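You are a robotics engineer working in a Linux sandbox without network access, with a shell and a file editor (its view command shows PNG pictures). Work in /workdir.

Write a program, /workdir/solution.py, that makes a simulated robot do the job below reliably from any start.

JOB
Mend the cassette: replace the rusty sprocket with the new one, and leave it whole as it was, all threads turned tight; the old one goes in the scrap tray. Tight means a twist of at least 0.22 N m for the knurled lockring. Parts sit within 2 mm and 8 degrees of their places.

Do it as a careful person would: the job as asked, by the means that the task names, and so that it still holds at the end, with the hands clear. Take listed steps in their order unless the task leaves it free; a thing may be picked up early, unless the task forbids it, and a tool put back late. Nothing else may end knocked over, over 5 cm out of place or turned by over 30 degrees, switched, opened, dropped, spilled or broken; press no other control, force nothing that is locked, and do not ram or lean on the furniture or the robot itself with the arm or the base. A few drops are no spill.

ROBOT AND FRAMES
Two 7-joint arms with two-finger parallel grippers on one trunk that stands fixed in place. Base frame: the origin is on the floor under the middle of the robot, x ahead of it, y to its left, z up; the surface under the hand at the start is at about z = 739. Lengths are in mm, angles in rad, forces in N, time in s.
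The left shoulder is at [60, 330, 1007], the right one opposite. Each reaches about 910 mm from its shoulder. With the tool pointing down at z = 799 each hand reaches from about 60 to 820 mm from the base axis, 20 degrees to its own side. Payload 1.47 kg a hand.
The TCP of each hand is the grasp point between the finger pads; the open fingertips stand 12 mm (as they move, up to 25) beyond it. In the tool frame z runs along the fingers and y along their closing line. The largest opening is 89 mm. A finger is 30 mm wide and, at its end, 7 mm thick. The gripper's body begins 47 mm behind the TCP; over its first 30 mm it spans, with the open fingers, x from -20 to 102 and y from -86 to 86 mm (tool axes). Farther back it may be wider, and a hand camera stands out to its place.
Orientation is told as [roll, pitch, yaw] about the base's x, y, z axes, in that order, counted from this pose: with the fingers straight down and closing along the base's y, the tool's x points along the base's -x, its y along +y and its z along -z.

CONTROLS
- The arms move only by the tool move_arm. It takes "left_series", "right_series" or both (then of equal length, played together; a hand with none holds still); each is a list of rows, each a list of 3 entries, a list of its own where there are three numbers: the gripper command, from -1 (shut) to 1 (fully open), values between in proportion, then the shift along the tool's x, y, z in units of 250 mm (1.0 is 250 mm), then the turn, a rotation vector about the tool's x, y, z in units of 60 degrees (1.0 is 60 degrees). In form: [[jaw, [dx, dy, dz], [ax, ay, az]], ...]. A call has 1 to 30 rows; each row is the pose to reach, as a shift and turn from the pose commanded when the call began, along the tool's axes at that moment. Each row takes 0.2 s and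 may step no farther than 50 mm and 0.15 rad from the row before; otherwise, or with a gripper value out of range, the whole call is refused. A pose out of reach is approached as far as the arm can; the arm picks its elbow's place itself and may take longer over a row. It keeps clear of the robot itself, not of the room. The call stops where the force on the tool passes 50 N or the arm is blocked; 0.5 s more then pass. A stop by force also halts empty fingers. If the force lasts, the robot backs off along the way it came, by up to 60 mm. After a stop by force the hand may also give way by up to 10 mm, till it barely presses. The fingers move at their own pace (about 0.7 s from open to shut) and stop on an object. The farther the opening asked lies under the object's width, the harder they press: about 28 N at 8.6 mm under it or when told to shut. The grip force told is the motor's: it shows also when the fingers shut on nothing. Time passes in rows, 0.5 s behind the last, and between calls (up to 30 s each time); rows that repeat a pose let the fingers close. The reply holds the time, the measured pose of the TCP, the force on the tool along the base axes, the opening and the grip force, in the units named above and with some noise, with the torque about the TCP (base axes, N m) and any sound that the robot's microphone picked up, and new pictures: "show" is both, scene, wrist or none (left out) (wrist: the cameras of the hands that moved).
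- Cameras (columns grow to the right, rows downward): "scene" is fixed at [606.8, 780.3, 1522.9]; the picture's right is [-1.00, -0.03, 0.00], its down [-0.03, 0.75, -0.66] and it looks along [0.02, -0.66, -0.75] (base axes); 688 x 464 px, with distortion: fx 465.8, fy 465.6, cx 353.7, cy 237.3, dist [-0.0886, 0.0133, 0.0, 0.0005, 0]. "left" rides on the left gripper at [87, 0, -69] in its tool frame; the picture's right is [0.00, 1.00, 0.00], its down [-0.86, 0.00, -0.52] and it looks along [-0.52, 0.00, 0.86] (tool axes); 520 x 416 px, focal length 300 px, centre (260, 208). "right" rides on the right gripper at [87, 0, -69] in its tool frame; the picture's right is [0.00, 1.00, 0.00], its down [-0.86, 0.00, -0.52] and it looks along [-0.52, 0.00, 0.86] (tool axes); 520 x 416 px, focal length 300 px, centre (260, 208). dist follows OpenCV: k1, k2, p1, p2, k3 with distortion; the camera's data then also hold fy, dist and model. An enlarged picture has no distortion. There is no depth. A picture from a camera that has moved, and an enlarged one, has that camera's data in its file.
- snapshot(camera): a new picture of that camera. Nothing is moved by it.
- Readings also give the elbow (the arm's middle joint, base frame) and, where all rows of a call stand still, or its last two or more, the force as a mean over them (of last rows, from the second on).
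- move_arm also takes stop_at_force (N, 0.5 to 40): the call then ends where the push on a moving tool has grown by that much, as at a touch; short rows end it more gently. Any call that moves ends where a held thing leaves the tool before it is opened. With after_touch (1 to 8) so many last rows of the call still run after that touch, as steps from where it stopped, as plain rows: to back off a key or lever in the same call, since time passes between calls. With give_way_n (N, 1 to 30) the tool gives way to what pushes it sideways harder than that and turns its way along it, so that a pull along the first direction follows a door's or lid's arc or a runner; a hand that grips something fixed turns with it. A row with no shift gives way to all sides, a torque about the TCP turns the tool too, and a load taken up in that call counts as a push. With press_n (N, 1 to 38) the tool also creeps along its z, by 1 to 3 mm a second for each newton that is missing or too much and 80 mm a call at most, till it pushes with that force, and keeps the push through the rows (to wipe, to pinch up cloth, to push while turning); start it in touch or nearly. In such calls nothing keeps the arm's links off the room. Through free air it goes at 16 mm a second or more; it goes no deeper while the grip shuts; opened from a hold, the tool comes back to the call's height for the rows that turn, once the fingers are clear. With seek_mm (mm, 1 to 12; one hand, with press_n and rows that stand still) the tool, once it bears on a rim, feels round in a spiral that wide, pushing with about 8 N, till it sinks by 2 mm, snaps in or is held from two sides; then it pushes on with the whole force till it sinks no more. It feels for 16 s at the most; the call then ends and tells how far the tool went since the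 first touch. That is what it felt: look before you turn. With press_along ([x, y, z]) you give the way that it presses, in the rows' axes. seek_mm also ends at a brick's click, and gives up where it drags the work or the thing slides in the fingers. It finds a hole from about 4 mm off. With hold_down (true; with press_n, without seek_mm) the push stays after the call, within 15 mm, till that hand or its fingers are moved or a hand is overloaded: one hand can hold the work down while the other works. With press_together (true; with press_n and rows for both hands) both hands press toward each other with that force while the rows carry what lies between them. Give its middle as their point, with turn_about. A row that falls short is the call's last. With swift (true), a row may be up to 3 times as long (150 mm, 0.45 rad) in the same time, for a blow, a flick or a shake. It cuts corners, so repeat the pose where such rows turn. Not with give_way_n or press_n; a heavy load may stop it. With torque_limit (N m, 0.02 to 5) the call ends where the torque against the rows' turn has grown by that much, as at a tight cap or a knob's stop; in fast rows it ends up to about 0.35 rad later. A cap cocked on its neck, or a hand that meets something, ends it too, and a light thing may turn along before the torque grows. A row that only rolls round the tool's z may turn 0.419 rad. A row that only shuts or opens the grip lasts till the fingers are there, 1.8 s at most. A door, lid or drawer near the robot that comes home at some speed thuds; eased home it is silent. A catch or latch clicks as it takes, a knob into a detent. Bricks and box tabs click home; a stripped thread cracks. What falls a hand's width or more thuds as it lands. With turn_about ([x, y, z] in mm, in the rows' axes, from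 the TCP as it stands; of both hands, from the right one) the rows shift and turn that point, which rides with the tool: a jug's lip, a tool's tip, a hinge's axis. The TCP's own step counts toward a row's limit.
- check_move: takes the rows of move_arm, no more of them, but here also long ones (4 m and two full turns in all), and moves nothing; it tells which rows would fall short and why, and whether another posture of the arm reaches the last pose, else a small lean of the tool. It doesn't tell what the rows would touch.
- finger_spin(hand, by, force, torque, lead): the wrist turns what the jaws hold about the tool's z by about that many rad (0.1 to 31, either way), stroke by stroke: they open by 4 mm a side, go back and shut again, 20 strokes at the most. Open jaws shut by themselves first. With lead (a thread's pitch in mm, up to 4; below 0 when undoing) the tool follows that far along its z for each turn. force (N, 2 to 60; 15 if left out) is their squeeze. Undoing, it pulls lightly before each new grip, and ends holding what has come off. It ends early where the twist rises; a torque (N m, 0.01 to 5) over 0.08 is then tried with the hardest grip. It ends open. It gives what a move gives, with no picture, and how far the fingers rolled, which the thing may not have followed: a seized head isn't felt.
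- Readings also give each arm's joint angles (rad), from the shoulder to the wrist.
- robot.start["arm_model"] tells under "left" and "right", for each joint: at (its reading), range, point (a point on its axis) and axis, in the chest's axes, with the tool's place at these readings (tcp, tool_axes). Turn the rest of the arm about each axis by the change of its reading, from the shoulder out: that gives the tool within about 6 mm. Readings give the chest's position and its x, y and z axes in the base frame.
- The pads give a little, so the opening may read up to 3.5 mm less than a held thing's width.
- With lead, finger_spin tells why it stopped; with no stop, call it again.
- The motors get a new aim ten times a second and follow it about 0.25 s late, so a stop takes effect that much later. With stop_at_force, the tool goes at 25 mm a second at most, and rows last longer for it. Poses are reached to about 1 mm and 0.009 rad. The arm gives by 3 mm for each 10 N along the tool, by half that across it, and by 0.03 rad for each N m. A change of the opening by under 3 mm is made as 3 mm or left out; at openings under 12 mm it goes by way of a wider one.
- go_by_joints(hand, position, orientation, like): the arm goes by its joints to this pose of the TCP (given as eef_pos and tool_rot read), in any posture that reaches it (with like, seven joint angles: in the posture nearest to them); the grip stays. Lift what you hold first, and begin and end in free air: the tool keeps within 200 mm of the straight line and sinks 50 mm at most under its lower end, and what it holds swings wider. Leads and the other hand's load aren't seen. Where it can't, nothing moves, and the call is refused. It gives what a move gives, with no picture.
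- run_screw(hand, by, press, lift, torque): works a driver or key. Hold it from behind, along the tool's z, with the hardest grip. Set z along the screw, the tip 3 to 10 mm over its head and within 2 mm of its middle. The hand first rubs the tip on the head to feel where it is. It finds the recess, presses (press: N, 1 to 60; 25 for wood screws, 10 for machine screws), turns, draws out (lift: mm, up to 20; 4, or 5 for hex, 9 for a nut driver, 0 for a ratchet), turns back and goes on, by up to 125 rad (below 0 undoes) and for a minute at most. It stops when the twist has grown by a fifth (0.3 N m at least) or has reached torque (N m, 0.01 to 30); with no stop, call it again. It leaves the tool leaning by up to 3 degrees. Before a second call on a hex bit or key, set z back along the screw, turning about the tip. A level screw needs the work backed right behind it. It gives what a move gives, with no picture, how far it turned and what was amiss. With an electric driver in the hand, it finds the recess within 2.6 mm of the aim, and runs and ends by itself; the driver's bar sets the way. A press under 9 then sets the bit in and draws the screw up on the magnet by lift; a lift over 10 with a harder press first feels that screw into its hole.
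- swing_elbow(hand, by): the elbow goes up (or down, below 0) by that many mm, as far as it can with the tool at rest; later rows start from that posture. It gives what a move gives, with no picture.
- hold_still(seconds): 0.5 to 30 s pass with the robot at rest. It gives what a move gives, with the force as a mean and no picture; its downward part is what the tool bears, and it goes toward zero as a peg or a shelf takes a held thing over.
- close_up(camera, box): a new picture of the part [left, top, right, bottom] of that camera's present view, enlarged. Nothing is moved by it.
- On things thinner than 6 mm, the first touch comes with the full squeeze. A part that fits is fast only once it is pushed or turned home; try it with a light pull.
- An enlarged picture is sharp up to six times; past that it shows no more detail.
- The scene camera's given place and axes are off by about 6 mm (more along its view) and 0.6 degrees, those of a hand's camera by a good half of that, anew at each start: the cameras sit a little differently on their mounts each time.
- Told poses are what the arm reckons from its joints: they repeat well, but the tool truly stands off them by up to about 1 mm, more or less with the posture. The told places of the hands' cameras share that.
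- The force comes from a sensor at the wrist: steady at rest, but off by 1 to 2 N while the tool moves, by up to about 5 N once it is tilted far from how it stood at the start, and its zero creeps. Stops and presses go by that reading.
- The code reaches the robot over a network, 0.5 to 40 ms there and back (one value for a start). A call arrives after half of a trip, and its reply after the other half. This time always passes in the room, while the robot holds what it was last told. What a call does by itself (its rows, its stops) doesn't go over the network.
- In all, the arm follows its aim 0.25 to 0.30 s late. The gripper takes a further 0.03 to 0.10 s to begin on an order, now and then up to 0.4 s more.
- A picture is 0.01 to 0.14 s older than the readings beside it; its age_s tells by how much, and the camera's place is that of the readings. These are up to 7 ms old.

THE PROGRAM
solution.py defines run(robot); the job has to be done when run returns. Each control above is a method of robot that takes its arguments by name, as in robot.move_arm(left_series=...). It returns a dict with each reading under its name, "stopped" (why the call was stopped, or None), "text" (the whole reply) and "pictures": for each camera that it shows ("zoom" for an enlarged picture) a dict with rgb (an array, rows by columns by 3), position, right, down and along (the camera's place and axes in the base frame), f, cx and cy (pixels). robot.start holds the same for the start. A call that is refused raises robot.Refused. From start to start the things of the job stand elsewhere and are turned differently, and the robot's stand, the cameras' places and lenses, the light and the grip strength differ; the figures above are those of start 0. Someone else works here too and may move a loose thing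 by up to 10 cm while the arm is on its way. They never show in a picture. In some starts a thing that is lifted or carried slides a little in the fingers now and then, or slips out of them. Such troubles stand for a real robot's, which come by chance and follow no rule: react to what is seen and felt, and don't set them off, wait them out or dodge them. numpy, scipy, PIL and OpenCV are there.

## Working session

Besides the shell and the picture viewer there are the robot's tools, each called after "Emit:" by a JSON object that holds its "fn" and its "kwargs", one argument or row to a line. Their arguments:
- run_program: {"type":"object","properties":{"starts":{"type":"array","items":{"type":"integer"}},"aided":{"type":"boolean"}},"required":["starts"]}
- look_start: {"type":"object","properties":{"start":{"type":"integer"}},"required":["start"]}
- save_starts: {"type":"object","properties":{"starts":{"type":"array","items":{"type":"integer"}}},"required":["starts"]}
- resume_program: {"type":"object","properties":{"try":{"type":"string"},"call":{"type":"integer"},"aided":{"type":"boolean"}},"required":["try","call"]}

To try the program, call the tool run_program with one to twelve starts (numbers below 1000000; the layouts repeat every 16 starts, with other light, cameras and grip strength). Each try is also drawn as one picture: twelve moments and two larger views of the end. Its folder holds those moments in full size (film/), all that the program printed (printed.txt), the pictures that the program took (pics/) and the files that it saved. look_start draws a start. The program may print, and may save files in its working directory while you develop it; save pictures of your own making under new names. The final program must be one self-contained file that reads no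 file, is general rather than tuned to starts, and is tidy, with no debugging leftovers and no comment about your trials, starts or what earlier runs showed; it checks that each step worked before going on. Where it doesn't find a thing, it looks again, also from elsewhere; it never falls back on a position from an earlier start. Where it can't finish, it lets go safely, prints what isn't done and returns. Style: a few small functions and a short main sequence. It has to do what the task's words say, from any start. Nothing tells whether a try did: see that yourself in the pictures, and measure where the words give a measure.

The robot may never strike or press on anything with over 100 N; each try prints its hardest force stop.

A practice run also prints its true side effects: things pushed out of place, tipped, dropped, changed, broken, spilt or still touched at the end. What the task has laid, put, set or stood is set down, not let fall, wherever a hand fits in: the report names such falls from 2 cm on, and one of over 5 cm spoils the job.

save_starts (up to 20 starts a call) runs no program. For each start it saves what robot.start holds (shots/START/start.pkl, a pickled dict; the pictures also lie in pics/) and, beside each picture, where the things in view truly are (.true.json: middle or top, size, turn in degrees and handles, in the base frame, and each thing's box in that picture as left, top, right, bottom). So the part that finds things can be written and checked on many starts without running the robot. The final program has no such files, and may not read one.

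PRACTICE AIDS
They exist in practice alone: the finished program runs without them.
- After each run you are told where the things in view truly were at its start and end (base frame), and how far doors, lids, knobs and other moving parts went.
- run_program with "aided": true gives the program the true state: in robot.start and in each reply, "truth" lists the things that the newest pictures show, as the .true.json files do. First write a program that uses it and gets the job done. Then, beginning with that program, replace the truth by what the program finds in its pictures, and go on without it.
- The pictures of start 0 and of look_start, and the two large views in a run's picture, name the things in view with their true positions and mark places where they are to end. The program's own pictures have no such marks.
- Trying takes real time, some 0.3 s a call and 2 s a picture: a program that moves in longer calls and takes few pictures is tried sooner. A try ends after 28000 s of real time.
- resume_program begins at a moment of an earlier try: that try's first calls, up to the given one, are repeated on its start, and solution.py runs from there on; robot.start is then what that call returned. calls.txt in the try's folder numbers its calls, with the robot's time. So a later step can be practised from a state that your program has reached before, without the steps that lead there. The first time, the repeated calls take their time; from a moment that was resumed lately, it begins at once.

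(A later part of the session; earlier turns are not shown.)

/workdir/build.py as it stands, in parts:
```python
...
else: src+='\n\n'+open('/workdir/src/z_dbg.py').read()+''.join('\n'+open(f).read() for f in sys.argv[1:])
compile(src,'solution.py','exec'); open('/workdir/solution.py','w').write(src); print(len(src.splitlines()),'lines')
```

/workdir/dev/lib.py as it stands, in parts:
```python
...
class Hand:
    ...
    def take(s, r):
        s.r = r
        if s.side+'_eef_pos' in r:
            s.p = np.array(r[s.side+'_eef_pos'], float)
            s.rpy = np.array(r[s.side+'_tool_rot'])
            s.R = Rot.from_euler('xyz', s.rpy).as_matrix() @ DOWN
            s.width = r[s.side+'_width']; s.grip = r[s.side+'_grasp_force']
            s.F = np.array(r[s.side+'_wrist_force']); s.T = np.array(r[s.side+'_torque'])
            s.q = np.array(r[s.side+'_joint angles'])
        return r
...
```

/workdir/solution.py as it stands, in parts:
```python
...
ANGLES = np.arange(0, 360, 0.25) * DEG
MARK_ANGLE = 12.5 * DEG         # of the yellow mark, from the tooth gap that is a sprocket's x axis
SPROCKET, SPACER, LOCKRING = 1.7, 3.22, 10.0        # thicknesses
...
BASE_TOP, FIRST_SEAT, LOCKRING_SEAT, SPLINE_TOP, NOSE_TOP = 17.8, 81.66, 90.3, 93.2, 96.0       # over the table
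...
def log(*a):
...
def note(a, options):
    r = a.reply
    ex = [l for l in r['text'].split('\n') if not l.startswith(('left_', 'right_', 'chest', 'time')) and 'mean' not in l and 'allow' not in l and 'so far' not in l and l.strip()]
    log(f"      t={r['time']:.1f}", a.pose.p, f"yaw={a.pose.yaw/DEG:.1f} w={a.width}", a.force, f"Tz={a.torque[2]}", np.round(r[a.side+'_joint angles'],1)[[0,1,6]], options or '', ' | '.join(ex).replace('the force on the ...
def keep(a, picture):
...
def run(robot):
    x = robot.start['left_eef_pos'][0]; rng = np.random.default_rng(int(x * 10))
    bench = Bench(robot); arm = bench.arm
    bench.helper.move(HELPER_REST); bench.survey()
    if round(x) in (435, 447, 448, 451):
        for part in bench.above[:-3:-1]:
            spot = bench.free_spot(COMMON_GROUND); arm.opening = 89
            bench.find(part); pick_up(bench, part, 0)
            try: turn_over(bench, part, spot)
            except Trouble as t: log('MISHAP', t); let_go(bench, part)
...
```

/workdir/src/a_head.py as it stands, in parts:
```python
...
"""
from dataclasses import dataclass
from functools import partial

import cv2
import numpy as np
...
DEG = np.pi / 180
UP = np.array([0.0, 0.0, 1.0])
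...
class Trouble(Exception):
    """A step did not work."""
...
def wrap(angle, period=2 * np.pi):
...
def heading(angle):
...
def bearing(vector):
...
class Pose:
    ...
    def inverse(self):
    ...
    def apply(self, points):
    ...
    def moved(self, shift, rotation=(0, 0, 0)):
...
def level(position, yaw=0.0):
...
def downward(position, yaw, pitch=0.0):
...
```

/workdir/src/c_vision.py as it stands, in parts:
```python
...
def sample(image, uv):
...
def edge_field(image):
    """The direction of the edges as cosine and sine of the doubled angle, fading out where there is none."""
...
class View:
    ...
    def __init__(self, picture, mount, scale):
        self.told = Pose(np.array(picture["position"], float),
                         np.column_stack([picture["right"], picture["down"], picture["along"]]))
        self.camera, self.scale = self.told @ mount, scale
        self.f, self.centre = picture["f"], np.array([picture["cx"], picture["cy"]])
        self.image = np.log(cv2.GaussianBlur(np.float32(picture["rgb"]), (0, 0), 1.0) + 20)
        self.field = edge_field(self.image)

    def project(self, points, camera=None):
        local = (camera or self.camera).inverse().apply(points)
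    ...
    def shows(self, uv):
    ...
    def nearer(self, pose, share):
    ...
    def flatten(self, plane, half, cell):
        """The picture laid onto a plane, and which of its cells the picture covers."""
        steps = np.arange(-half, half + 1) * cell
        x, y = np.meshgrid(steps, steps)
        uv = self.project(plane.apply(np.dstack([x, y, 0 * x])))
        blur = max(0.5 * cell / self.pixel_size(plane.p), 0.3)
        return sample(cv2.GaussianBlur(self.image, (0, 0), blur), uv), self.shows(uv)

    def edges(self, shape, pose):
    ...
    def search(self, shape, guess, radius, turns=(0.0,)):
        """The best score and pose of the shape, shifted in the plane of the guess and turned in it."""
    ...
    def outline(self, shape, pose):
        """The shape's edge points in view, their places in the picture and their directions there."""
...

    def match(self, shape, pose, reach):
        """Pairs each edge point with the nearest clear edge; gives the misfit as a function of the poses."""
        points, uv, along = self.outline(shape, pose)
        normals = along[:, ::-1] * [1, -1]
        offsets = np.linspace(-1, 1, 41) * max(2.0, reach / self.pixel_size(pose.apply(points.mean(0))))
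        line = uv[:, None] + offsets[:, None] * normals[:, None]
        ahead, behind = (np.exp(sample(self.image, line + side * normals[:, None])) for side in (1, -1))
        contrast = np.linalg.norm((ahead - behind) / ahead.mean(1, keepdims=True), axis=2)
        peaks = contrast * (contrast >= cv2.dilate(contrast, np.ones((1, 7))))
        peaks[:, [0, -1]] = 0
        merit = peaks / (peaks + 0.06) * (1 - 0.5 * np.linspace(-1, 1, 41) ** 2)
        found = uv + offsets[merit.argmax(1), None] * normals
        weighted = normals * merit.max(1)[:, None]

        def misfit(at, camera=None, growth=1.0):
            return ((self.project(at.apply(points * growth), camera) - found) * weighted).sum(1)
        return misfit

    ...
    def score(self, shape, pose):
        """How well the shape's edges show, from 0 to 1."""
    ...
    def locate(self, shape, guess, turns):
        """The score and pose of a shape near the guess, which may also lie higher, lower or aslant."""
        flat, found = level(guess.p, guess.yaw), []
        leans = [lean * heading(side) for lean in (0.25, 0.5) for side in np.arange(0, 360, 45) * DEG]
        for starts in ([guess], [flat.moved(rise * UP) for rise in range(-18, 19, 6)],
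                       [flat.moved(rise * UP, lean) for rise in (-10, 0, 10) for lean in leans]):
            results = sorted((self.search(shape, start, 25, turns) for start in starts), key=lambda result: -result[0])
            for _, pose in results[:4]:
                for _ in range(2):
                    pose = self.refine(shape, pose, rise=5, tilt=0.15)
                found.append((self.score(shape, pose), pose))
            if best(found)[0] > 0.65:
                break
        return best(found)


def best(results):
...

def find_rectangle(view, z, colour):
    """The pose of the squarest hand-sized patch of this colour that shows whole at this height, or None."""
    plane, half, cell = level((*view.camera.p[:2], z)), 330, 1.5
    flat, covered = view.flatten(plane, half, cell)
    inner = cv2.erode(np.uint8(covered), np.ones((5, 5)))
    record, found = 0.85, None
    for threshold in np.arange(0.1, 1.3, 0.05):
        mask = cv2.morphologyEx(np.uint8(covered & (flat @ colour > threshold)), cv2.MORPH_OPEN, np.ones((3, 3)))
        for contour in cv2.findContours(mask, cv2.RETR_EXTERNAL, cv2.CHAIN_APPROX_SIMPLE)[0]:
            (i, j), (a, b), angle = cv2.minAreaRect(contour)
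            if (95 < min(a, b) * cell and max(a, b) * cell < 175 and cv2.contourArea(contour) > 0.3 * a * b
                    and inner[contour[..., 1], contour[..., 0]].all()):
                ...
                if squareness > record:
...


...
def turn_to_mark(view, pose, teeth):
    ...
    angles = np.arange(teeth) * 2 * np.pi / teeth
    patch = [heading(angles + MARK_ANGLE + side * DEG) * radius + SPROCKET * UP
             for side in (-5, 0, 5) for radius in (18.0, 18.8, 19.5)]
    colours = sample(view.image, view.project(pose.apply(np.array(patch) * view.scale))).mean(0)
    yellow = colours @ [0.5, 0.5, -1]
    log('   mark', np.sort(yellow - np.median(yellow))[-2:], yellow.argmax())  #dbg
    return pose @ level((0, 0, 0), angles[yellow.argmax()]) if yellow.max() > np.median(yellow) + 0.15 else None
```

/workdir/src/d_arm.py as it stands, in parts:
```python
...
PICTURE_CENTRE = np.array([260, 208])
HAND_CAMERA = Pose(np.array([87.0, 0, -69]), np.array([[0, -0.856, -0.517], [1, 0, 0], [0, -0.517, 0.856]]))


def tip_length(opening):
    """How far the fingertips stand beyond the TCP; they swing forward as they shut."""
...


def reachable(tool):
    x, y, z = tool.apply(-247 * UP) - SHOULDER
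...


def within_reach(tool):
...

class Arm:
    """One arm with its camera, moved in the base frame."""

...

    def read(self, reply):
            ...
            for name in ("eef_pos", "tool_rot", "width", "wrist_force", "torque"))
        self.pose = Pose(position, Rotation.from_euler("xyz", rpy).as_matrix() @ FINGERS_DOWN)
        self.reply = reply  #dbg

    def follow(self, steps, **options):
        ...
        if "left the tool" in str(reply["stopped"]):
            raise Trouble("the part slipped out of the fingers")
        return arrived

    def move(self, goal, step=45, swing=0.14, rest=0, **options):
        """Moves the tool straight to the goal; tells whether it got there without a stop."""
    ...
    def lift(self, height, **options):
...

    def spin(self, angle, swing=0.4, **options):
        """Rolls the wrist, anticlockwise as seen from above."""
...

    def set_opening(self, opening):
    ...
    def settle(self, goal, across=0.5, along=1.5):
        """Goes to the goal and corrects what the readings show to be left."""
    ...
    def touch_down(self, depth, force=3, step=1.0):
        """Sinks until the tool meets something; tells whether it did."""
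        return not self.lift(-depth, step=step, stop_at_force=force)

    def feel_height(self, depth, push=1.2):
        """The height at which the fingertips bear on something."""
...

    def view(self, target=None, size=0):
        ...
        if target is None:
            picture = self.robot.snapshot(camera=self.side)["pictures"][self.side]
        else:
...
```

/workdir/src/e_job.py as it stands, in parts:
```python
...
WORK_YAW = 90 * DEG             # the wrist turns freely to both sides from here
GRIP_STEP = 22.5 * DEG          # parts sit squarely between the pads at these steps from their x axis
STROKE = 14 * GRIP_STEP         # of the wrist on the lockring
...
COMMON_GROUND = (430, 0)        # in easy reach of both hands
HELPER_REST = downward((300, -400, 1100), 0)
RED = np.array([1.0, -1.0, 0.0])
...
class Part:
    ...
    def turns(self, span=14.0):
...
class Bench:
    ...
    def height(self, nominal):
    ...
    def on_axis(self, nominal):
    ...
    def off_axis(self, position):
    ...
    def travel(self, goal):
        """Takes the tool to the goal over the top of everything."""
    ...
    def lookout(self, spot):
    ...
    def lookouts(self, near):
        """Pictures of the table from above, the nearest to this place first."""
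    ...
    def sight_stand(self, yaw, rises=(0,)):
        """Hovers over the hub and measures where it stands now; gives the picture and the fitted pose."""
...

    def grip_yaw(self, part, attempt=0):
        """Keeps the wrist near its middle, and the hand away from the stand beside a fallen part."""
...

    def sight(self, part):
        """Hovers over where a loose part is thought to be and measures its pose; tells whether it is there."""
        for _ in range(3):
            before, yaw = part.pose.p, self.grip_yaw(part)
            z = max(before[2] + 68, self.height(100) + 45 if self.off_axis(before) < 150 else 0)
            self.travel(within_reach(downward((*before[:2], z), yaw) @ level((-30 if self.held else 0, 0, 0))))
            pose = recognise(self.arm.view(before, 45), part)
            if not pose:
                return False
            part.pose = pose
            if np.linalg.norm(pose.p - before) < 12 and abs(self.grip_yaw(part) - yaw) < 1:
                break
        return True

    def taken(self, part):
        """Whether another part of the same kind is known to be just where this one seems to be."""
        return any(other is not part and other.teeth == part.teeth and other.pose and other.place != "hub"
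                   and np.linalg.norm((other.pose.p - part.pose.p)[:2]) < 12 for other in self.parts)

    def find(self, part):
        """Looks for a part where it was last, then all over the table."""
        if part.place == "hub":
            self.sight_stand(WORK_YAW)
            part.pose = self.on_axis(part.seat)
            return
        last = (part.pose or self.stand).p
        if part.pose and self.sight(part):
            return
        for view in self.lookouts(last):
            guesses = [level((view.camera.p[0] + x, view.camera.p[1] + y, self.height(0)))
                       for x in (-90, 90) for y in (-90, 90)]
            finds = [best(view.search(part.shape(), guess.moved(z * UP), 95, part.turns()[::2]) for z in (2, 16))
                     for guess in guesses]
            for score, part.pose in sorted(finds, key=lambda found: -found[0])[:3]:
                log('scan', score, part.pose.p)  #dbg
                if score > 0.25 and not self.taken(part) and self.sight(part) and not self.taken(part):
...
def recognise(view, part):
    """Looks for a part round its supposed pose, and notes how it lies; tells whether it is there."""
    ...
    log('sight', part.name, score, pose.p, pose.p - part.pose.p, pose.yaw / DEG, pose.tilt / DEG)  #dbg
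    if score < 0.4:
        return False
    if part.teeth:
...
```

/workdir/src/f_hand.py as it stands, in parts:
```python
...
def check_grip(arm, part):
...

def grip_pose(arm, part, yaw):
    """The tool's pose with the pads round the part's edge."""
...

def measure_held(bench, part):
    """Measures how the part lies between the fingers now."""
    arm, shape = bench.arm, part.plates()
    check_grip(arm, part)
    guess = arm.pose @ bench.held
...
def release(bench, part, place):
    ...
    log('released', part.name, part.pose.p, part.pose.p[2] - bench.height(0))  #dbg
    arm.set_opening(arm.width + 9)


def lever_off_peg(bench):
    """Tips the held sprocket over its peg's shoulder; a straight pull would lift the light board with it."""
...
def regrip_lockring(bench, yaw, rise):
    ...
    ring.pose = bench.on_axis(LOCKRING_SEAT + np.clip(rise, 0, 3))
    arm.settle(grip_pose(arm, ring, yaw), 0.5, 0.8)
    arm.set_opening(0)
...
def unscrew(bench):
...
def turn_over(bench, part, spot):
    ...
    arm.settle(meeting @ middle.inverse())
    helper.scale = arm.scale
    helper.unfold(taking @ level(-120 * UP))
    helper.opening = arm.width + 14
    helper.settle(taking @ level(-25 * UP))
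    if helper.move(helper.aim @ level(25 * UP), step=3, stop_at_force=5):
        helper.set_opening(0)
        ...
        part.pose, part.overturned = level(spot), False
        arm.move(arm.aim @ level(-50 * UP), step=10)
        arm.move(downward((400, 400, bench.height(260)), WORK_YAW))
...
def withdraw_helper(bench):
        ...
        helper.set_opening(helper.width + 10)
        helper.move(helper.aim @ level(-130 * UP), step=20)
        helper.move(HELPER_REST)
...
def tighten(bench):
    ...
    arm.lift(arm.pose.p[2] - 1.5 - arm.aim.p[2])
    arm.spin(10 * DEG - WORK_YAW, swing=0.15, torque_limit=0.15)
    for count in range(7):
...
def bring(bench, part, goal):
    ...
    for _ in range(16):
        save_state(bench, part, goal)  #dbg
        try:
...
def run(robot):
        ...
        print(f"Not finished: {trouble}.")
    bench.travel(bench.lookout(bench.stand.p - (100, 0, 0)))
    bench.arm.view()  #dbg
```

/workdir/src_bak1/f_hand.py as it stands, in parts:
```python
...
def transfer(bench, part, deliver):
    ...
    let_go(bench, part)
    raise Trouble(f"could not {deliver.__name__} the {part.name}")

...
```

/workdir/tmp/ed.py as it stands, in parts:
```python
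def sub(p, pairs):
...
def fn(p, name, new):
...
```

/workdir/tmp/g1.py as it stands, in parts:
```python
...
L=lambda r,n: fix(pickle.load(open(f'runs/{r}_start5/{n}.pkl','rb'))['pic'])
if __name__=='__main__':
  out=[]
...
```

View /workdir/tmp/a.png

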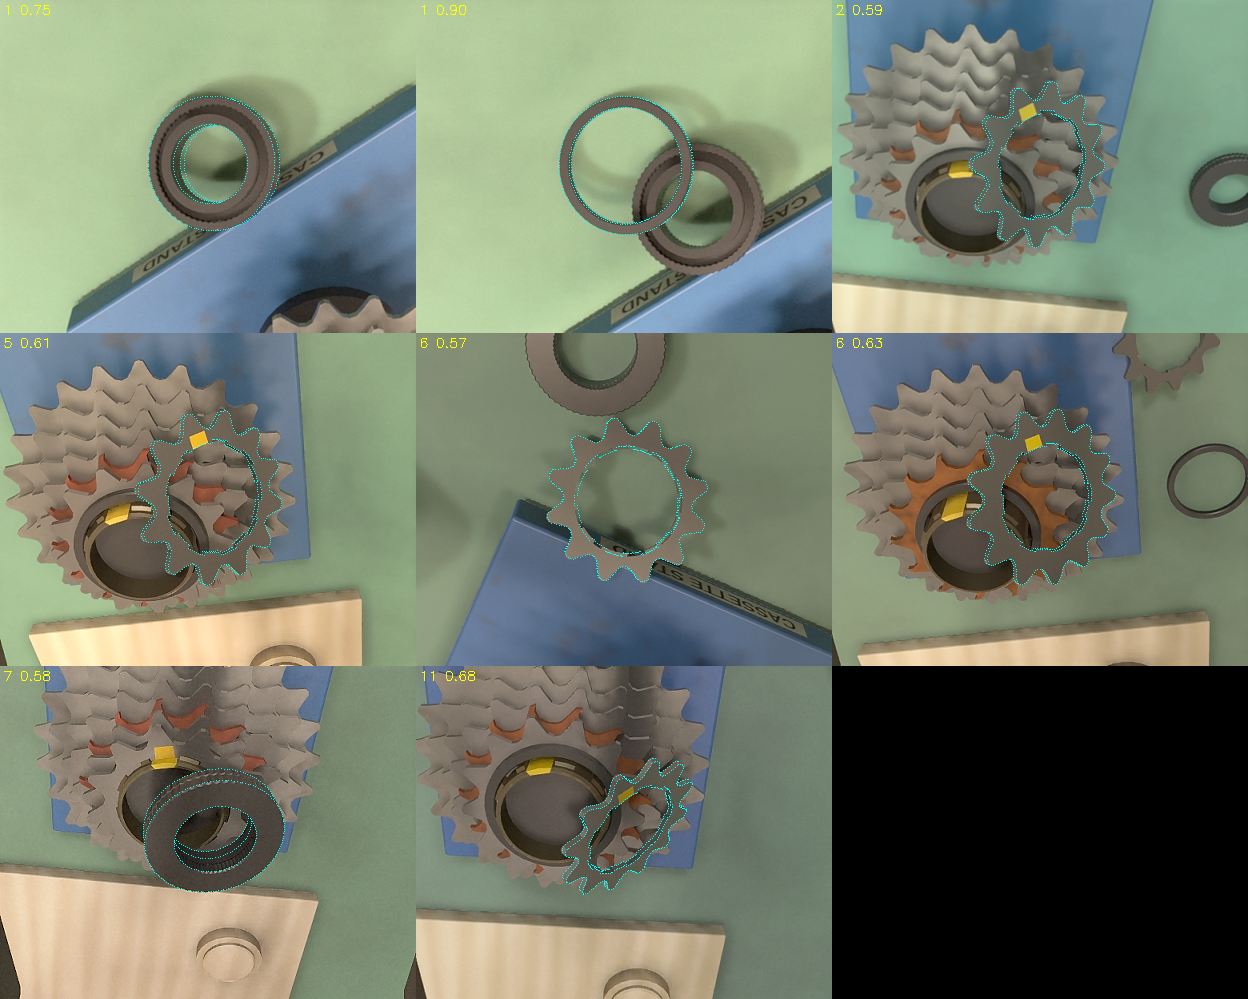

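```bash
cd /workdir && python3 - <<'E'
exec(open('/workdir/tmp/ed.py').read())
sub('c_vision.py',[('''        self.field = edge_field(self.image)
''','''        self.field = edge_field(self.image)
        self.heeded = np.ones(self.image.shape[:2], np.float32)
'''),('''        return sample(cv2.GaussianBlur(self.image, (0, 0), blur), uv), self.shows(uv)
''','''        return sample(cv2.GaussianBlur(self.image, (0, 0), blur), uv), self.shows(uv) & (sample(self.heeded, uv) > 0.5)
'''),('''    def match(self''','''    def ignore(self, shape, pose):
        """Leaves these edges out of later searches."""
        for u, v in self.outline(shape, pose)[1]:
            cv2.circle(self.heeded, (int(u), int(v)), 2, 0, -1)

    def colours(self, pose, radius, angles=ANGLES[::30], z=0.0):
        return sample(self.image, self.project(pose.apply((radius * heading(angles) + z * UP) * self.scale))[None])[0]

    def match(self'''),
('''        flat, found = level(guess.p, guess.yaw), []
        leans = [lean * heading(side) for lean in (0.25, 0.5) for side in np.arange(0, 360, 45) * DEG]
        for starts in ([guess], [flat.moved(rise * UP) for rise in range(-18, 19, 6)],
                       [flat.moved(rise * UP, lean) for rise in (-10, 0, 10) for lean in leans]):
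''','''        found, leans = [], 0.28 * heading(np.arange(0, 360, 45) * DEG)
        for starts in ([guess], [self.nearer(guess, share / 100) for share in range(-9, 10, 3)],
                       [self.nearer(guess, share).moved(0, lean) for share in (-0.04, 0, 0.04) for lean in leans]):
'''),
('''    patch = [heading(angles + MARK_ANGLE + side * DEG) * radius + SPROCKET * UP
             for side in (-5, 0, 5) for radius in (18.0, 18.8, 19.5)]
    colours = sample(view.image, view.project(pose.apply(np.array(patch) * view.scale))).mean(0)
    yellow = colours @ [0.5, 0.5, -1]
''','''    yellow = np.mean([view.colours(pose, radius, angles + MARK_ANGLE + side * DEG, SPROCKET)
                      for side in (-5, 0, 5) for radius in (18.0, 18.8, 19.5)], 0) @ [0.5, 0.5, -1]
'''),('np.median(yellow) + 0.15','np.median(yellow) + 0.25')])
sub('d_arm.py',[('''        return arrived

    def move''','''        if "passed its limit" in str(reply["stopped"]):
            raise Trouble("the hand struck something")
        return arrived

    def move'''),('''def reachable(''','''def hand_points(opening):
    """Points on the fingers, the gripper's body and the camera, in the tool's frame."""
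    fingers = [(x, side * (opening / 2 + y), z) for x in (-15, 0, 15) for side in (-1, 1) for y in (0, 9)
               for z in np.linspace(tip_length(opening), -47, 12)]
    body = [(x, y, z) for x in (-20, 20) for y in range(-72, 73, 12) for z in (-47, -62, -77)]
    return np.array(fingers + body + [(x, y, -47) for x in range(30, 103, 12) for y in (-24, 0, 24)])


def reachable('''),('''    def spin(self''','''    def advance(self, distance, **options):
        return self.move(self.aim @ level(distance * UP), **options)

    def spin(self''')])
fn('e_job.py','grip_yaw','''
    def crowding(self, points):
        """How near these points come to the cassette, the stand's base, the table and the parked parts."""
        x, y, z = self.stand.inverse().apply(points).T / self.arm.scale
        radius = np.hypot(x, y)
        solids = [[(114.5 - radius - z) / 1.4, z - 60, NOSE_TOP - z], [70 - abs(x), 60 - abs(y), BASE_TOP - z], [-z]]
        solids += [[30 - np.hypot(*(points - part.pose.p).T[:2]), 10 - z] for part in self.parts if part.place == "parked"]
        return sum(max(np.min(depths, 0).max() + 4, 0) for depths in solids)

    def wrist_yaw(self, part):
        """Keeps the wrist near its middle, and the camera away from the stand beside a fallen part."""
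        if part.place != "astray":
            yaw = WORK_YAW + wrap(part.pose.yaw - self.stand.yaw) / 2.5 * bool(part.teeth)
            return yaw + wrap(part.pose.yaw - yaw, GRIP_STEP)
        beside = 12 < self.off_axis(part.pose.p) < 170
        return np.clip(bearing(self.stand.p - part.pose.p) % (2 * np.pi), *YAW_RANGE) if beside else WORK_YAW
''')
fn('e_job.py','sight','''
    def sight(self, part):
        """Hovers over where a loose part is thought to be and measures its pose; tells whether it is there."""
        for _ in range(3):
            before, yaw = part.pose.p, self.wrist_yaw(part)
            high = part.place == "astray" or self.off_axis(before) < 150
            z = max(before[2] + 68, self.height(100) + 45 if high else 0)
            self.travel(within_reach(downward((*before[:2], z), yaw) @ level((-30 if self.held else 0, 0, 0))))
            view = self.arm.view(before, 48)
            if not recognise(view, part) or self.mistaken(view, part):
                return False
            if np.linalg.norm(part.pose.p - before) < 12 and abs(self.wrist_yaw(part) - yaw) < 1:
                break
        if part.teeth and part.pose.p[2] < self.height(1.6):
            part.place = "astray"
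        return True
''')
fn('e_job.py','taken','''
    def mistaken(self, view, part):
        """Whether what looks like the part is another part of its kind, or a peg of the same colour as its board."""
        face, around = (np.median(view.colours(part.pose, radius, z=part.thickness), 0)
                        for radius in (19.2, part.width / 2 + 8))
        log('   contrast', np.linalg.norm(face - around))  #dbg
        return np.linalg.norm(face - around) < 0.3 and not part.teeth and self.off_axis(part.pose.p) > 60 or any(
            other is not part and other.teeth == part.teeth and other.pose and other.place != "hub"
            and np.linalg.norm((other.pose.p - part.pose.p)[:2]) < 8 for other in self.parts)

    def resting_places(self, view):
        """The ways in which a part may lie, each as a pose and how far it may be shifted from it."""
        places = [(level((view.camera.p[0] + x, view.camera.p[1] + y, self.height(z))), 95)
                  for x in (-90, 90) for y in (-90, 90) for z in (2, 16)]
        on_hub, on_teeth, against_base = (1, 0, 94, 0, 18), (16, 25, 85, 0.75, 10), (4, 80, 9, 0.45, 70)
        for count, radius, z, lean, shift in (on_hub, on_teeth, against_base):
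            pose = level(np.array([radius, 0, z]) * self.arm.scale).moved(0, (0, lean, 0))
            places += [(self.stand @ level((0, 0, 0), 2 * np.pi * side / count) @ pose, shift) for side in range(count)]
        return places

    def likely_poses(self, view, part):
        shape, places = part.shape(), self.resting_places(view)[:None if part.place == "astray" else 8]
        for _ in range(12):
            score, part.pose = best(view.search(shape, pose, shift, part.turns()[::2]) for pose, shift in places)
            log('scan', score, part.pose.p, part.pose.tilt / DEG)  #dbg
            if score < (0.3 if part.teeth else 0.45):
                return
            if not self.mistaken(view, part):
                yield part.pose
            view.ignore(shape, part.pose)
''')
sub('e_job.py',[('''            if not self.mistaken(view, part):
                yield part.pose
            view.ignore(shape, part.pose)
''','''            view.ignore(shape, part.pose)
            if not self.mistaken(view, part):
                yield part.pose
'''),('GRIP_STEP = ','YAW_RANGE = (25 * DEG, 315 * DEG)\nGRIP_STEP = '),('if score < 0.4:\n        return False','if score < 0.45:\n        return False')])
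fn('e_job.py','find','''
    def find(self, part):
        """Looks for a part where it was last, then all over the table."""
        if part.place == "hub":
            self.sight_stand(WORK_YAW)
            part.pose = self.on_axis(part.seat)
            return
        last = part.pose
        if last and self.sight(part):
            return
        for view in self.lookouts((last or self.stand).p):
            if any(self.sight(part) for _ in islice(self.likely_poses(view, part), 2)):
                return
        part.pose = last
        raise Trouble(f"the {part.name} is nowhere to be seen")
''')
sub('a_head.py',[('from functools import partial\n','from functools import partial\nfrom itertools import islice\n')])
fn('f_hand.py','grip_pose','''
def grip_pose(arm, part, yaw, pitch=0.0):
    """The tool's pose with the pads round the part's edge; a pitched hand grips with the pads' corners."""
    reach = 5 if part.place in ("peg", "astray") and part.shape is not lockring else part.reach
    return (part.pose @ downward(-reach * arm.scale * UP, yaw - part.pose.yaw, pitch)
            @ level((14 * np.sign(pitch), 0, -tip_length(part.width * arm.scale))))


def plan_grip(bench, part, mishaps):
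    """The squarest grip on a fallen part that is in reach and has room; it varies after each mishap."""
    arm, options = bench.arm, []
    lies_flat = part.teeth and part.pose.tilt < 10 * DEG and bench.off_axis(part.pose.p) > 30
    hand = hand_points(part.width * arm.scale + 6)
    for step, whim in enumerate(np.random.default_rng(mishaps).random(16) * 0.25 * max(mishaps - 1, 0)):
        for pitch in (0, 0.15, 0.3, 0.5, 0.75)[bool(lies_flat):]:
            tool = grip_pose(arm, part, part.pose.yaw + step * GRIP_STEP, 0, pitch)
            yaw = tool.yaw % (2 * np.pi)
            if YAW_RANGE[0] < yaw < YAW_RANGE[1] and reachable(tool) and reachable(tool @ level(-60 * UP)):
                cost = 0.15 * bench.crowding(tool.apply(hand)) + 1.5 * pitch + 0.6 * tool.tilt
                options.append((-cost - whim - 0.05 * abs(yaw - bench.wrist_yaw(part)), tool))
    if not options:
        raise Trouble(f"the {part.name} is out of reach")
    log('plan', best(options)[0], best(options)[1].yaw / DEG, best(options)[1].tilt / DEG, (part.pose.inverse() @ best(options)[1]).tilt)  #dbg
    return best(options)[1]


def reach_for_fallen(bench, part, mishaps):
    """Feels its way to a fallen part, until the fingertips are past its edge or on what it lies on."""
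    arm, grip, normal = bench.arm, plan_grip(bench, part, mishaps), part.pose.R[:, 2]
    near = grip.moved((part.thickness + 4) * normal)
    far = near @ level(-45 * UP)
    bench.travel(within_reach(far.moved(max(bench.height(100) + 45 - far.p[2], 0) * UP)))
    if not all(arm.move(goal, step=5, stop_at_force=4) for goal in (far, near)):
        raise Trouble(f"something is in the way to the {part.name}")
    arm.settle(near)
    if not arm.move(arm.aim.moved(-(part.thickness + 9) * normal), step=1, stop_at_force=3):
        arm.move(arm.aim.moved(-0.5 * normal), rest=1)
    return grip


def reach_for_placed(bench, part):
    arm, reach = bench.arm, 5 if part.place == "peg" else part.reach
    grip, clearance = grip_pose(arm, part, bench.wrist_yaw(part), reach), part.thickness + max(1.6 * reach, 0) + 3
    arm.settle(grip.moved(clearance * UP))
    if part.shape is spacer:
        arm.touch_down(clearance + 4)
        arm.lift(-0.5, rest=1)
    elif not arm.touch_down(clearance, step=2):
        arm.settle(grip, 0.7, 0.5)
    return grip
''')
sub('f_hand.py',[('''def grip_pose(arm, part, yaw, pitch=0.0):
    """The tool's pose with the pads round the part's edge; a pitched hand grips with the pads' corners."""
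    reach = 5 if part.place in ("peg", "astray") and part.shape is not lockring else part.reach
''','''def grip_pose(arm, part, yaw, reach, pitch=0.0):
    """The tool's pose with the pads round the part's edge; a pitched hand grips with the pads' corners."""
'''),('grip_pose(arm, ring, yaw), 0.5','grip_pose(arm, ring, yaw, ring.reach), 0.5'),
('helper.move(helper.aim @ level(25 * UP), step=3, stop_at_force=5)','helper.advance(25, step=3, stop_at_force=5)'),
('arm.move(arm.aim @ level(-50 * UP), step=10)','arm.advance(-50, step=10)'),
('helper.move(helper.aim @ level(-130 * UP), step=20)','helper.advance(-130, step=20)'),('    helper.scale = arm.scale\n',''),
('''    measure_held(bench, part)
    arm.settle(tool_for''','''    measure_held(bench, part)
    if bench.held.tilt > 8 * DEG:
        raise Trouble(f"the {part.name} lies askew in the fingers")
    arm.settle(tool_for''')])
fn('f_hand.py','grasp','''
def grasp(bench, part, mishaps):
    arm = bench.arm
    arm.opening = part.width * arm.scale + 6
    grip = reach_for_fallen(bench, part, mishaps) if part.place == "astray" else reach_for_placed(bench, part)
    log('depth', (arm.pose.p - grip.p) @ part.pose.R)  #dbg
    if (arm.pose.p - grip.p) @ part.pose.R[:, 2] > 3 + part.thickness / 4:
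        raise Trouble(f"the fingers do not get round the {part.name}")
    arm.set_opening(0)
    check_grip(arm, part)
    bench.held = arm.pose.inverse() @ part.pose
    log('grasped', part.name, float(arm.width) / arm.scale, bench.held.p, arm.force)  #dbg
''')
fn('f_hand.py','pick_up','''
def pick_up(bench, part, mishaps):
    """Takes the part from wherever it is and lifts it free."""
    arm = bench.arm
    grasp(bench, part, mishaps)
    if part.place == "peg":
        lever_off_peg(bench)
    elif part is bench.lockring and bench.off_axis(part.pose.p) < 2 and not (part.overturned or part.pose.tilt):
        unscrew(bench)
    elif part.place != "parked" and not arm.advance(-20 if part.place == "hub" else -50, step=3, stop_at_force=10):
        raise Trouble(f"the {part.name} is stuck")
    part.place = "astray"
''')
sub('f_hand.py',[('''    arm.set_opening(arm.width + 9)
    arm.lift(max(bench''','''    arm.set_opening(arm.width + 9)
    if arm.pose.tilt > 10 * DEG:
        arm.advance(-45, step=10)
    arm.lift(max(bench'''),('''    bench.travel(bench.lookout(bench.stand.p - (100, 0, 0)))
''','''    with suppress(Trouble, robot.Refused):
        bench.travel(bench.lookout(bench.stand.p - (100, 0, 0)))
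''')])
sub('a_head.py',[('from dataclasses','from contextlib import suppress\nfrom dataclasses')])
E
cat > fuzz.py <<'E'
"""Runs solution.py against a crude random mock, to catch plain Python errors and refused rows."""
import sys, os, io, contextlib, numpy as np, collections, trace
from scipy.spatial.transform import Rotation as Ro
os.makedirs('/tmp/fz', exist_ok=True); os.chdir('/tmp/fz')
src=open('/workdir/solution.py').read(); G={'__name__':'__main__'}; exec(compile(src,'/workdir/solution.py','exec'),G)
G['keep']=lambda *a:None; G['save_state']=lambda *a:None
Pose,V=G['Pose'],G['View']; rng=np.random.default_rng(0); P=[0]
bad=lambda k=1: rng.random()<P[0]*k
V.search=lambda s,shape,g,r,t=(0,):(0.1 if bad(3) else .7, g.moved(rng.normal(0,.3,3)*(30 if bad() else 1)*(1,1,0)))
V.refine=lambda s,shape,p,rise=0,tilt=0:p
V.score=lambda s,shape,p:.1 if bad() else (.3 if len(shape)==2 and shape[0].inner[0]>17 and not bad(8) else .7)
V.match=lambda s,*a:(lambda at,camera=None,growth=1:np.zeros(3))
V.locate=lambda s,shape,g,t:(s.score(shape,g),g.moved(0,(0,.4*bad(),0)))
V.colours=lambda s,p,r,a=np.zeros(48),z=0:rng.random((len(a),3))*(0 if bad(5) else 3)+r*np.array([1,0,0])
V.flatten=lambda s,pl,h,c:(np.zeros((2*h+1,2*h+1,3),np.float32),np.ones((2*h+1,2*h+1),bool))
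G['find_rectangle']=lambda v,z,c:None if bad(5) else G['level']((650,-60,z))
class Robot:
    class Refused(Exception): pass
    def __init__(s):
        s.p={'left':G['downward']((400,250,1050),0),'right':G['downward']((400,-150,1050),0)}; s.w={'left':89,'right':89}; s.t=0; s.tz=0; s.start=s.reply()
    def reply(s,stop=None):
        s.t+=1; r=dict(time=s.t,stopped=stop,text='',truth=[])
        for k,p in s.p.items():
            r.update({k+'_eef_pos':list(p.p),k+'_tool_rot':list(Ro.from_matrix(p.R@G['FINGERS_DOWN']).as_euler('xyz')),k+'_width':s.w[k],k+'_wrist_force':[0,0,-3*bad(5)],k+'_torque':[0,0,s.tz],k+'_joint angles':[0]*7})
        s.tz=(s.tz+.1)%1
        return r
    def hold_still(s,seconds): return s.reply()
    def part(s):
        f=sys._getframe()
        while f:
            for n in ('part','ring'):
                if isinstance(f.f_locals.get(n),G['Part']): return f.f_locals[n]
            f=f.f_back
    def move_arm(s,left_series=None,right_series=None,**o):
        k='left' if left_series else 'right'; rows=left_series or right_series; assert 1<=len(rows)<=30,len(rows)
        import json; json.dumps([rows,o])
        a=np.zeros(3); b=np.zeros(3)
        for j,d,r in rows:
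            d=np.array(d)*250; r=np.array(r)*np.pi/3; assert -1<=j<=1
            assert np.linalg.norm(d-a)<=50 and np.linalg.norm(r-b)<=(.419 if not np.any(d-a) and not np.any(r[:2]) else .15),(d-a,r-b); a,b=d,r
        stop=None; names=[]; f=sys._getframe()
        while f: names.append(f.f_code.co_name); f=f.f_back
        goal=s.p[k]@Pose(a,G['turn'](b))
        if 'stop_at_force' in o and goal.p[2]<s.p[k].p[2]:
            part=s.part(); floor=739+G['tip_length'](max(s.w[k],1))
            if 'feel_height' in names and s.p[k].p[2]>830: floor+=part.seat+part.thickness+1.5 if part else 93.2
            if 'scrap' in names: floor+=4
            if goal.p[2]<floor: goal.p[2]=floor+1.2; stop='force'
        if 'stop_at_force' in o and (bad() or 'unscrew' in names and rng.random()<.5): stop='force'; goal=s.p[k]
        if o.get('torque_limit',1)<.14 and rng.random()<.3: stop='torque'
        s.p[k]=goal
        if j>-1: s.w[k]=(j+1)*44.5
        elif s.w[k]>0: s.w[k]=s.part().width
        if j==-1 and s.w[k]>0 and bad(.3): s.w[k]=0; stop='the held thing left the tool'
        if bad(.02): stop='passed its limit'
        return s.reply(stop)
    def go_by_joints(s,hand,position,orientation,like):
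        if bad(): raise s.Refused('no')
        s.p[hand]=Pose(np.array(position),Ro.from_euler('xyz',orientation).as_matrix()@G['FINGERS_DOWN']); return s.reply()
    def snapshot(s,camera,name=None):
        c=s.p['left']@G['HAND_CAMERA']; r=s.reply(); im=rng.integers(0,20,(26,32,3))+np.array([200,30,30])
        r['pictures']={name or camera:dict(rgb=im,position=c.p,right=c.R[:,0],down=c.R[:,1],along=c.R[:,2],f=18,cx=16,cy=13)}; return r
    def close_up(s,camera,box): assert 0<=box[0]<box[2]<=520 and 0<=box[1]<box[3]<=416,box; return s.snapshot(camera,'zoom')
hit=set()
def mon(code,line):
    if code.co_filename=='/workdir/solution.py': hit.add(line)
    return sys.monitoring.DISABLE
M=sys.monitoring; M.use_tool_id(1,'c'); M.register_callback(1,M.events.LINE,mon); M.set_events(1,M.events.LINE)
C=collections.Counter()
for i in range(int(sys.argv[1])):
    P[0]=(0,.01,.03,.06)[i%4]; out=io.StringIO()
    with contextlib.redirect_stdout(out):
        try: G['run'](Robot())
        except G['Trouble'] as t: print('UNCAUGHT',t)
    C[(out.getvalue().strip().split('\n') or [''])[-1][:90]]+=1
for k,v in C.items(): print(v,k)
L=src.split('\n'); a=next(i for i,l in enumerate(L) if l.startswith('class Arm'))
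print('not run:',[ (i+1,L[i].strip()[:40]) for i in range(a,len(L)) if i+1 not in hit and L[i].startswith('    ') and L[i].strip() and not L[i].strip().startswith(('"""','#','else','raise Trouble')) and 'dbg' not in L[i]][:25])
E
python3 build.py final && time python3 fuzz.py 12
```

```text
1110 lines
12 Not finished: the cassette is not as high as it looks.
not run: [(377, 'def __init__(self, robot, side):'), (383, 'def read(self, reply):'), (389, 'def follow(self, steps, **options):'), (397, 'self.aim.p[2] = self.pose.p[2] - self.fo'), (406, 'def move(self, goal, step=45, swing=0.14'), (417, 'def unfold(self, goal):'), (424, 'except self.robot.Refused as refusal:'), (425, 'print("No change of posture:", refusal)'), (427, '@property'), (428, 'def holding(self):'), (429, 'return self.opening == 0 and self.width '), (431, 'def lift(self, height, **options):'), (434, 'def advance(self, distance, **options):'), (435, 'return self.move(self.aim @ level(distan'), (437, 'def spin(self, angle, swing=0.4, **optio'), (439, 'shares = np.linspace(0, 0.5, int(abs(ang'), (440, 'return all(self.follow([(0 * UP, -angle '), (442, 'def set_opening(self, opening):'), (446, 'def settle(self, goal, across=0.5, along'), (453, 'self.move(self.aim.moved(gain * np.clip('), (457, 'def touch_down(self, depth, force=3, ste'), (461, 'def feel_height(self, depth, push=1.2):'), (468, 'def view(self, target=None, size=0):'), (496, 'name: str'), (497, 'shape: object               # gives its ')]/workdir/solution.py:326: RuntimeWarning: overflow encountered in multiply
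  room = cell * cv2.distanceTransform(np.uint8(covered & ~rough), cv2.DIST_L2, 5)

real	0m0.844s
user	0m0.985s
sys	0m0.052s
```

```bash
cd /workdir && ls && wc -l src/*.py solution.py && cat build.py && cat src/a_head.py src/b_shapes.py
```

```text
build.py
dev
fuzz.py
lg
mont.py
pics
pm.py
runs
shots
solution.py
src
src_bak1
start0
tmp
    76 src/a_head.py
    72 src/b_shapes.py
   195 src/c_vision.py
   145 src/d_arm.py
   275 src/e_job.py
   378 src/f_hand.py
    43 src/x_survey.py
    24 src/z_dbg.py
  1110 solution.py
  2318 total
import sys,glob
src=''.join(open(f).read() for f in sorted(glob.glob('/workdir/src/[a-h]_*.py')))
if 'final' in sys.argv: src=''.join(l for l in src.splitlines(True) if not l.rstrip().endswith('#dbg'))
else: src+='\n\n'+open('/workdir/src/z_dbg.py').read()+''.join('\n'+open(f).read() for f in sys.argv[1:])
compile(src,'solution.py','exec'); open('/workdir/solution.py','w').write(src); print(len(src.splitlines()),'lines')
"""Mend the cassette: swap the rusty sprocket for the new one and tighten the lockring again.

The left arm does the job. Its hand camera finds each part by fitting the part's edges to a
picture; heights are checked by touch. Lengths are in mm, angles in rad, forces in N.
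"""
from contextlib import suppress
from dataclasses import dataclass
from functools import partial
from itertools import islice

import cv2
import numpy as np
from scipy.optimize import least_squares
from scipy.spatial.transform import Rotation

DEG = np.pi / 180
UP = np.array([0.0, 0.0, 1.0])
FINGERS_DOWN = np.diag([-1.0, 1.0, -1.0])


class Trouble(Exception):
    """A step did not work."""


# ---------------------------------------------------------------- geometry

def turn(vector):
    return Rotation.from_rotvec(vector).as_matrix()


def wrap(angle, period=2 * np.pi):
    return (angle + period / 2) % period - period / 2


def heading(angle):
    return np.stack([np.cos(angle), np.sin(angle), np.zeros_like(angle)], -1)


def bearing(vector):
    return np.arctan2(vector[1], vector[0])


@dataclass
class Pose:
    p: np.ndarray
    R: np.ndarray

    def __matmul__(self, other):
        return Pose(self.p + self.R @ other.p, self.R @ other.R)

    def inverse(self):
        return Pose(-self.R.T @ self.p, self.R.T)

    def apply(self, points):
        return self.p + points @ self.R.T

    def moved(self, shift, rotation=(0, 0, 0)):
        return Pose(self.p + shift, turn(rotation) @ self.R)

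    @property
    def yaw(self):
        return np.arctan2(-self.R[0, 1], self.R[1, 1])

    @property
    def tilt(self):
        return np.arccos(min(1.0, abs(self.R[2, 2])))


def level(position, yaw=0.0):
    return Pose(np.array(position, float), turn(yaw * UP))


def downward(position, yaw, pitch=0.0):
    return Pose(np.array(position, float), turn(yaw * UP) @ turn([0, pitch, 0]) @ FINGERS_DOWN)


# ---------------------------------------------------------------- shapes
# Nominal sizes; the common scale of the parts is measured at each start.

ANGLES = np.arange(0, 360, 0.25) * DEG
MARK_ANGLE = 12.5 * DEG         # of the yellow mark, from the tooth gap that is a sprocket's x axis
SPROCKET, SPACER, LOCKRING = 1.7, 3.22, 10.0        # thicknesses
PITCH = SPROCKET + SPACER
BASE_TOP, FIRST_SEAT, LOCKRING_SEAT, SPLINE_TOP, NOSE_TOP = 17.8, 81.66, 90.3, 93.2, 96.0       # over the table


class Plate:
    """A flat body between two heights, with its outer and inner radius at each of ANGLES."""

    def __init__(self, outer, inner, bottom, thickness, spacing=0.8):
        self.outer, self.inner = outer + 0 * ANGLES, inner + 0 * ANGLES
        self.bottom, self.top = bottom, bottom + thickness
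        rims = [self.trace(radius, spacing) for radius in (self.outer, self.inner) if radius.any()]
        self.points, self.tangents = (np.vstack(column) for column in zip(*rims))

    @staticmethod
    def trace(radius, spacing):
        points = heading(ANGLES) * radius[:, None]
        steps = (np.roll(points, -1, 0) - np.roll(points, 1, 0)) / 2
        lengths = np.linalg.norm(steps, axis=1)
        picked = np.unique(np.cumsum(lengths) // spacing, return_index=True)[1]
        return points[picked], (steps / lengths[:, None])[picked]

    def hides(self, points, eye):
        hidden = np.zeros(len(points), bool)
        for z in np.linspace(self.bottom, self.top, 4):
            cut = points + (eye - points) * (z - points[:, 2:]) / (eye[2] - points[:, 2:])
            radius = np.hypot(cut[:, 0], cut[:, 1])
            index = np.round(np.arctan2(cut[:, 1], cut[:, 0]) / ANGLES[1]).astype(int)
            hidden |= (z > points[:, 2] + 0.1) & (radius < self.outer[index]) & (radius >= self.inner[index])
        return hidden


def sprocket(teeth, bottom=0.0):
    phase = np.abs(wrap(ANGLES * teeth)) / (2 * np.pi)
    outer = 6.35 / np.sin(np.pi / teeth) + np.interp(
        phase, [0, 0.1, 0.15, 0.25, 0.385, 0.5], [-3.75, -3.45, -3.05, -1.45, 1.5, 2.0])
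    groove = (np.abs(wrap(ANGLES - 27.5 * DEG, 40 * DEG)) < 10 * DEG) & (np.abs(ANGLES - MARK_ANGLE) > 15 * DEG)
    return [Plate(outer, np.where(groove, 17.55, 16.6) * (bottom == 0), bottom, SPROCKET)]


def spacer(bottom=0.0):
    return [Plate(20.82, 17.6 * (bottom == 0), bottom + 0.35, SPACER - 0.7)]


def lockring(bottom=0.0):
    return [Plate(14.5, 11.9, bottom + 0.4, 3.4), Plate(20.25, 11.9, bottom + 3.8, 6.0)]


def overturned_lockring():
    return [Plate(20.25, 17.3, 0.2, 6.8), Plate(14.5, 11.9, 0.2, 9.6)]


def bare_stand():
    base = 1 / np.maximum(np.abs(np.cos(ANGLES)) / 69.6, np.abs(np.sin(ANGLES)) / 59.6)
    plates = [Plate(base, 0, 0, BASE_TOP, 1.5), Plate(16.1, 14.9, FIRST_SEAT, NOSE_TOP - FIRST_SEAT)]
    for row, teeth in enumerate((16, 18, 21, 24), 1):
        plates += sprocket(teeth, FIRST_SEAT - row * PITCH)
    return plates + spacer(FIRST_SEAT - SPACER)


def visible_edges(shape, eye):
    points = np.vstack([plate.points + z * UP for plate in shape for z in (plate.bottom, plate.top)])
    tangents = np.vstack([plate.tangents for plate in shape for _ in range(2)])
    seen = ~np.any([plate.hides(points, eye) for plate in shape], axis=0)
    return points[seen], tangents[seen]
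```

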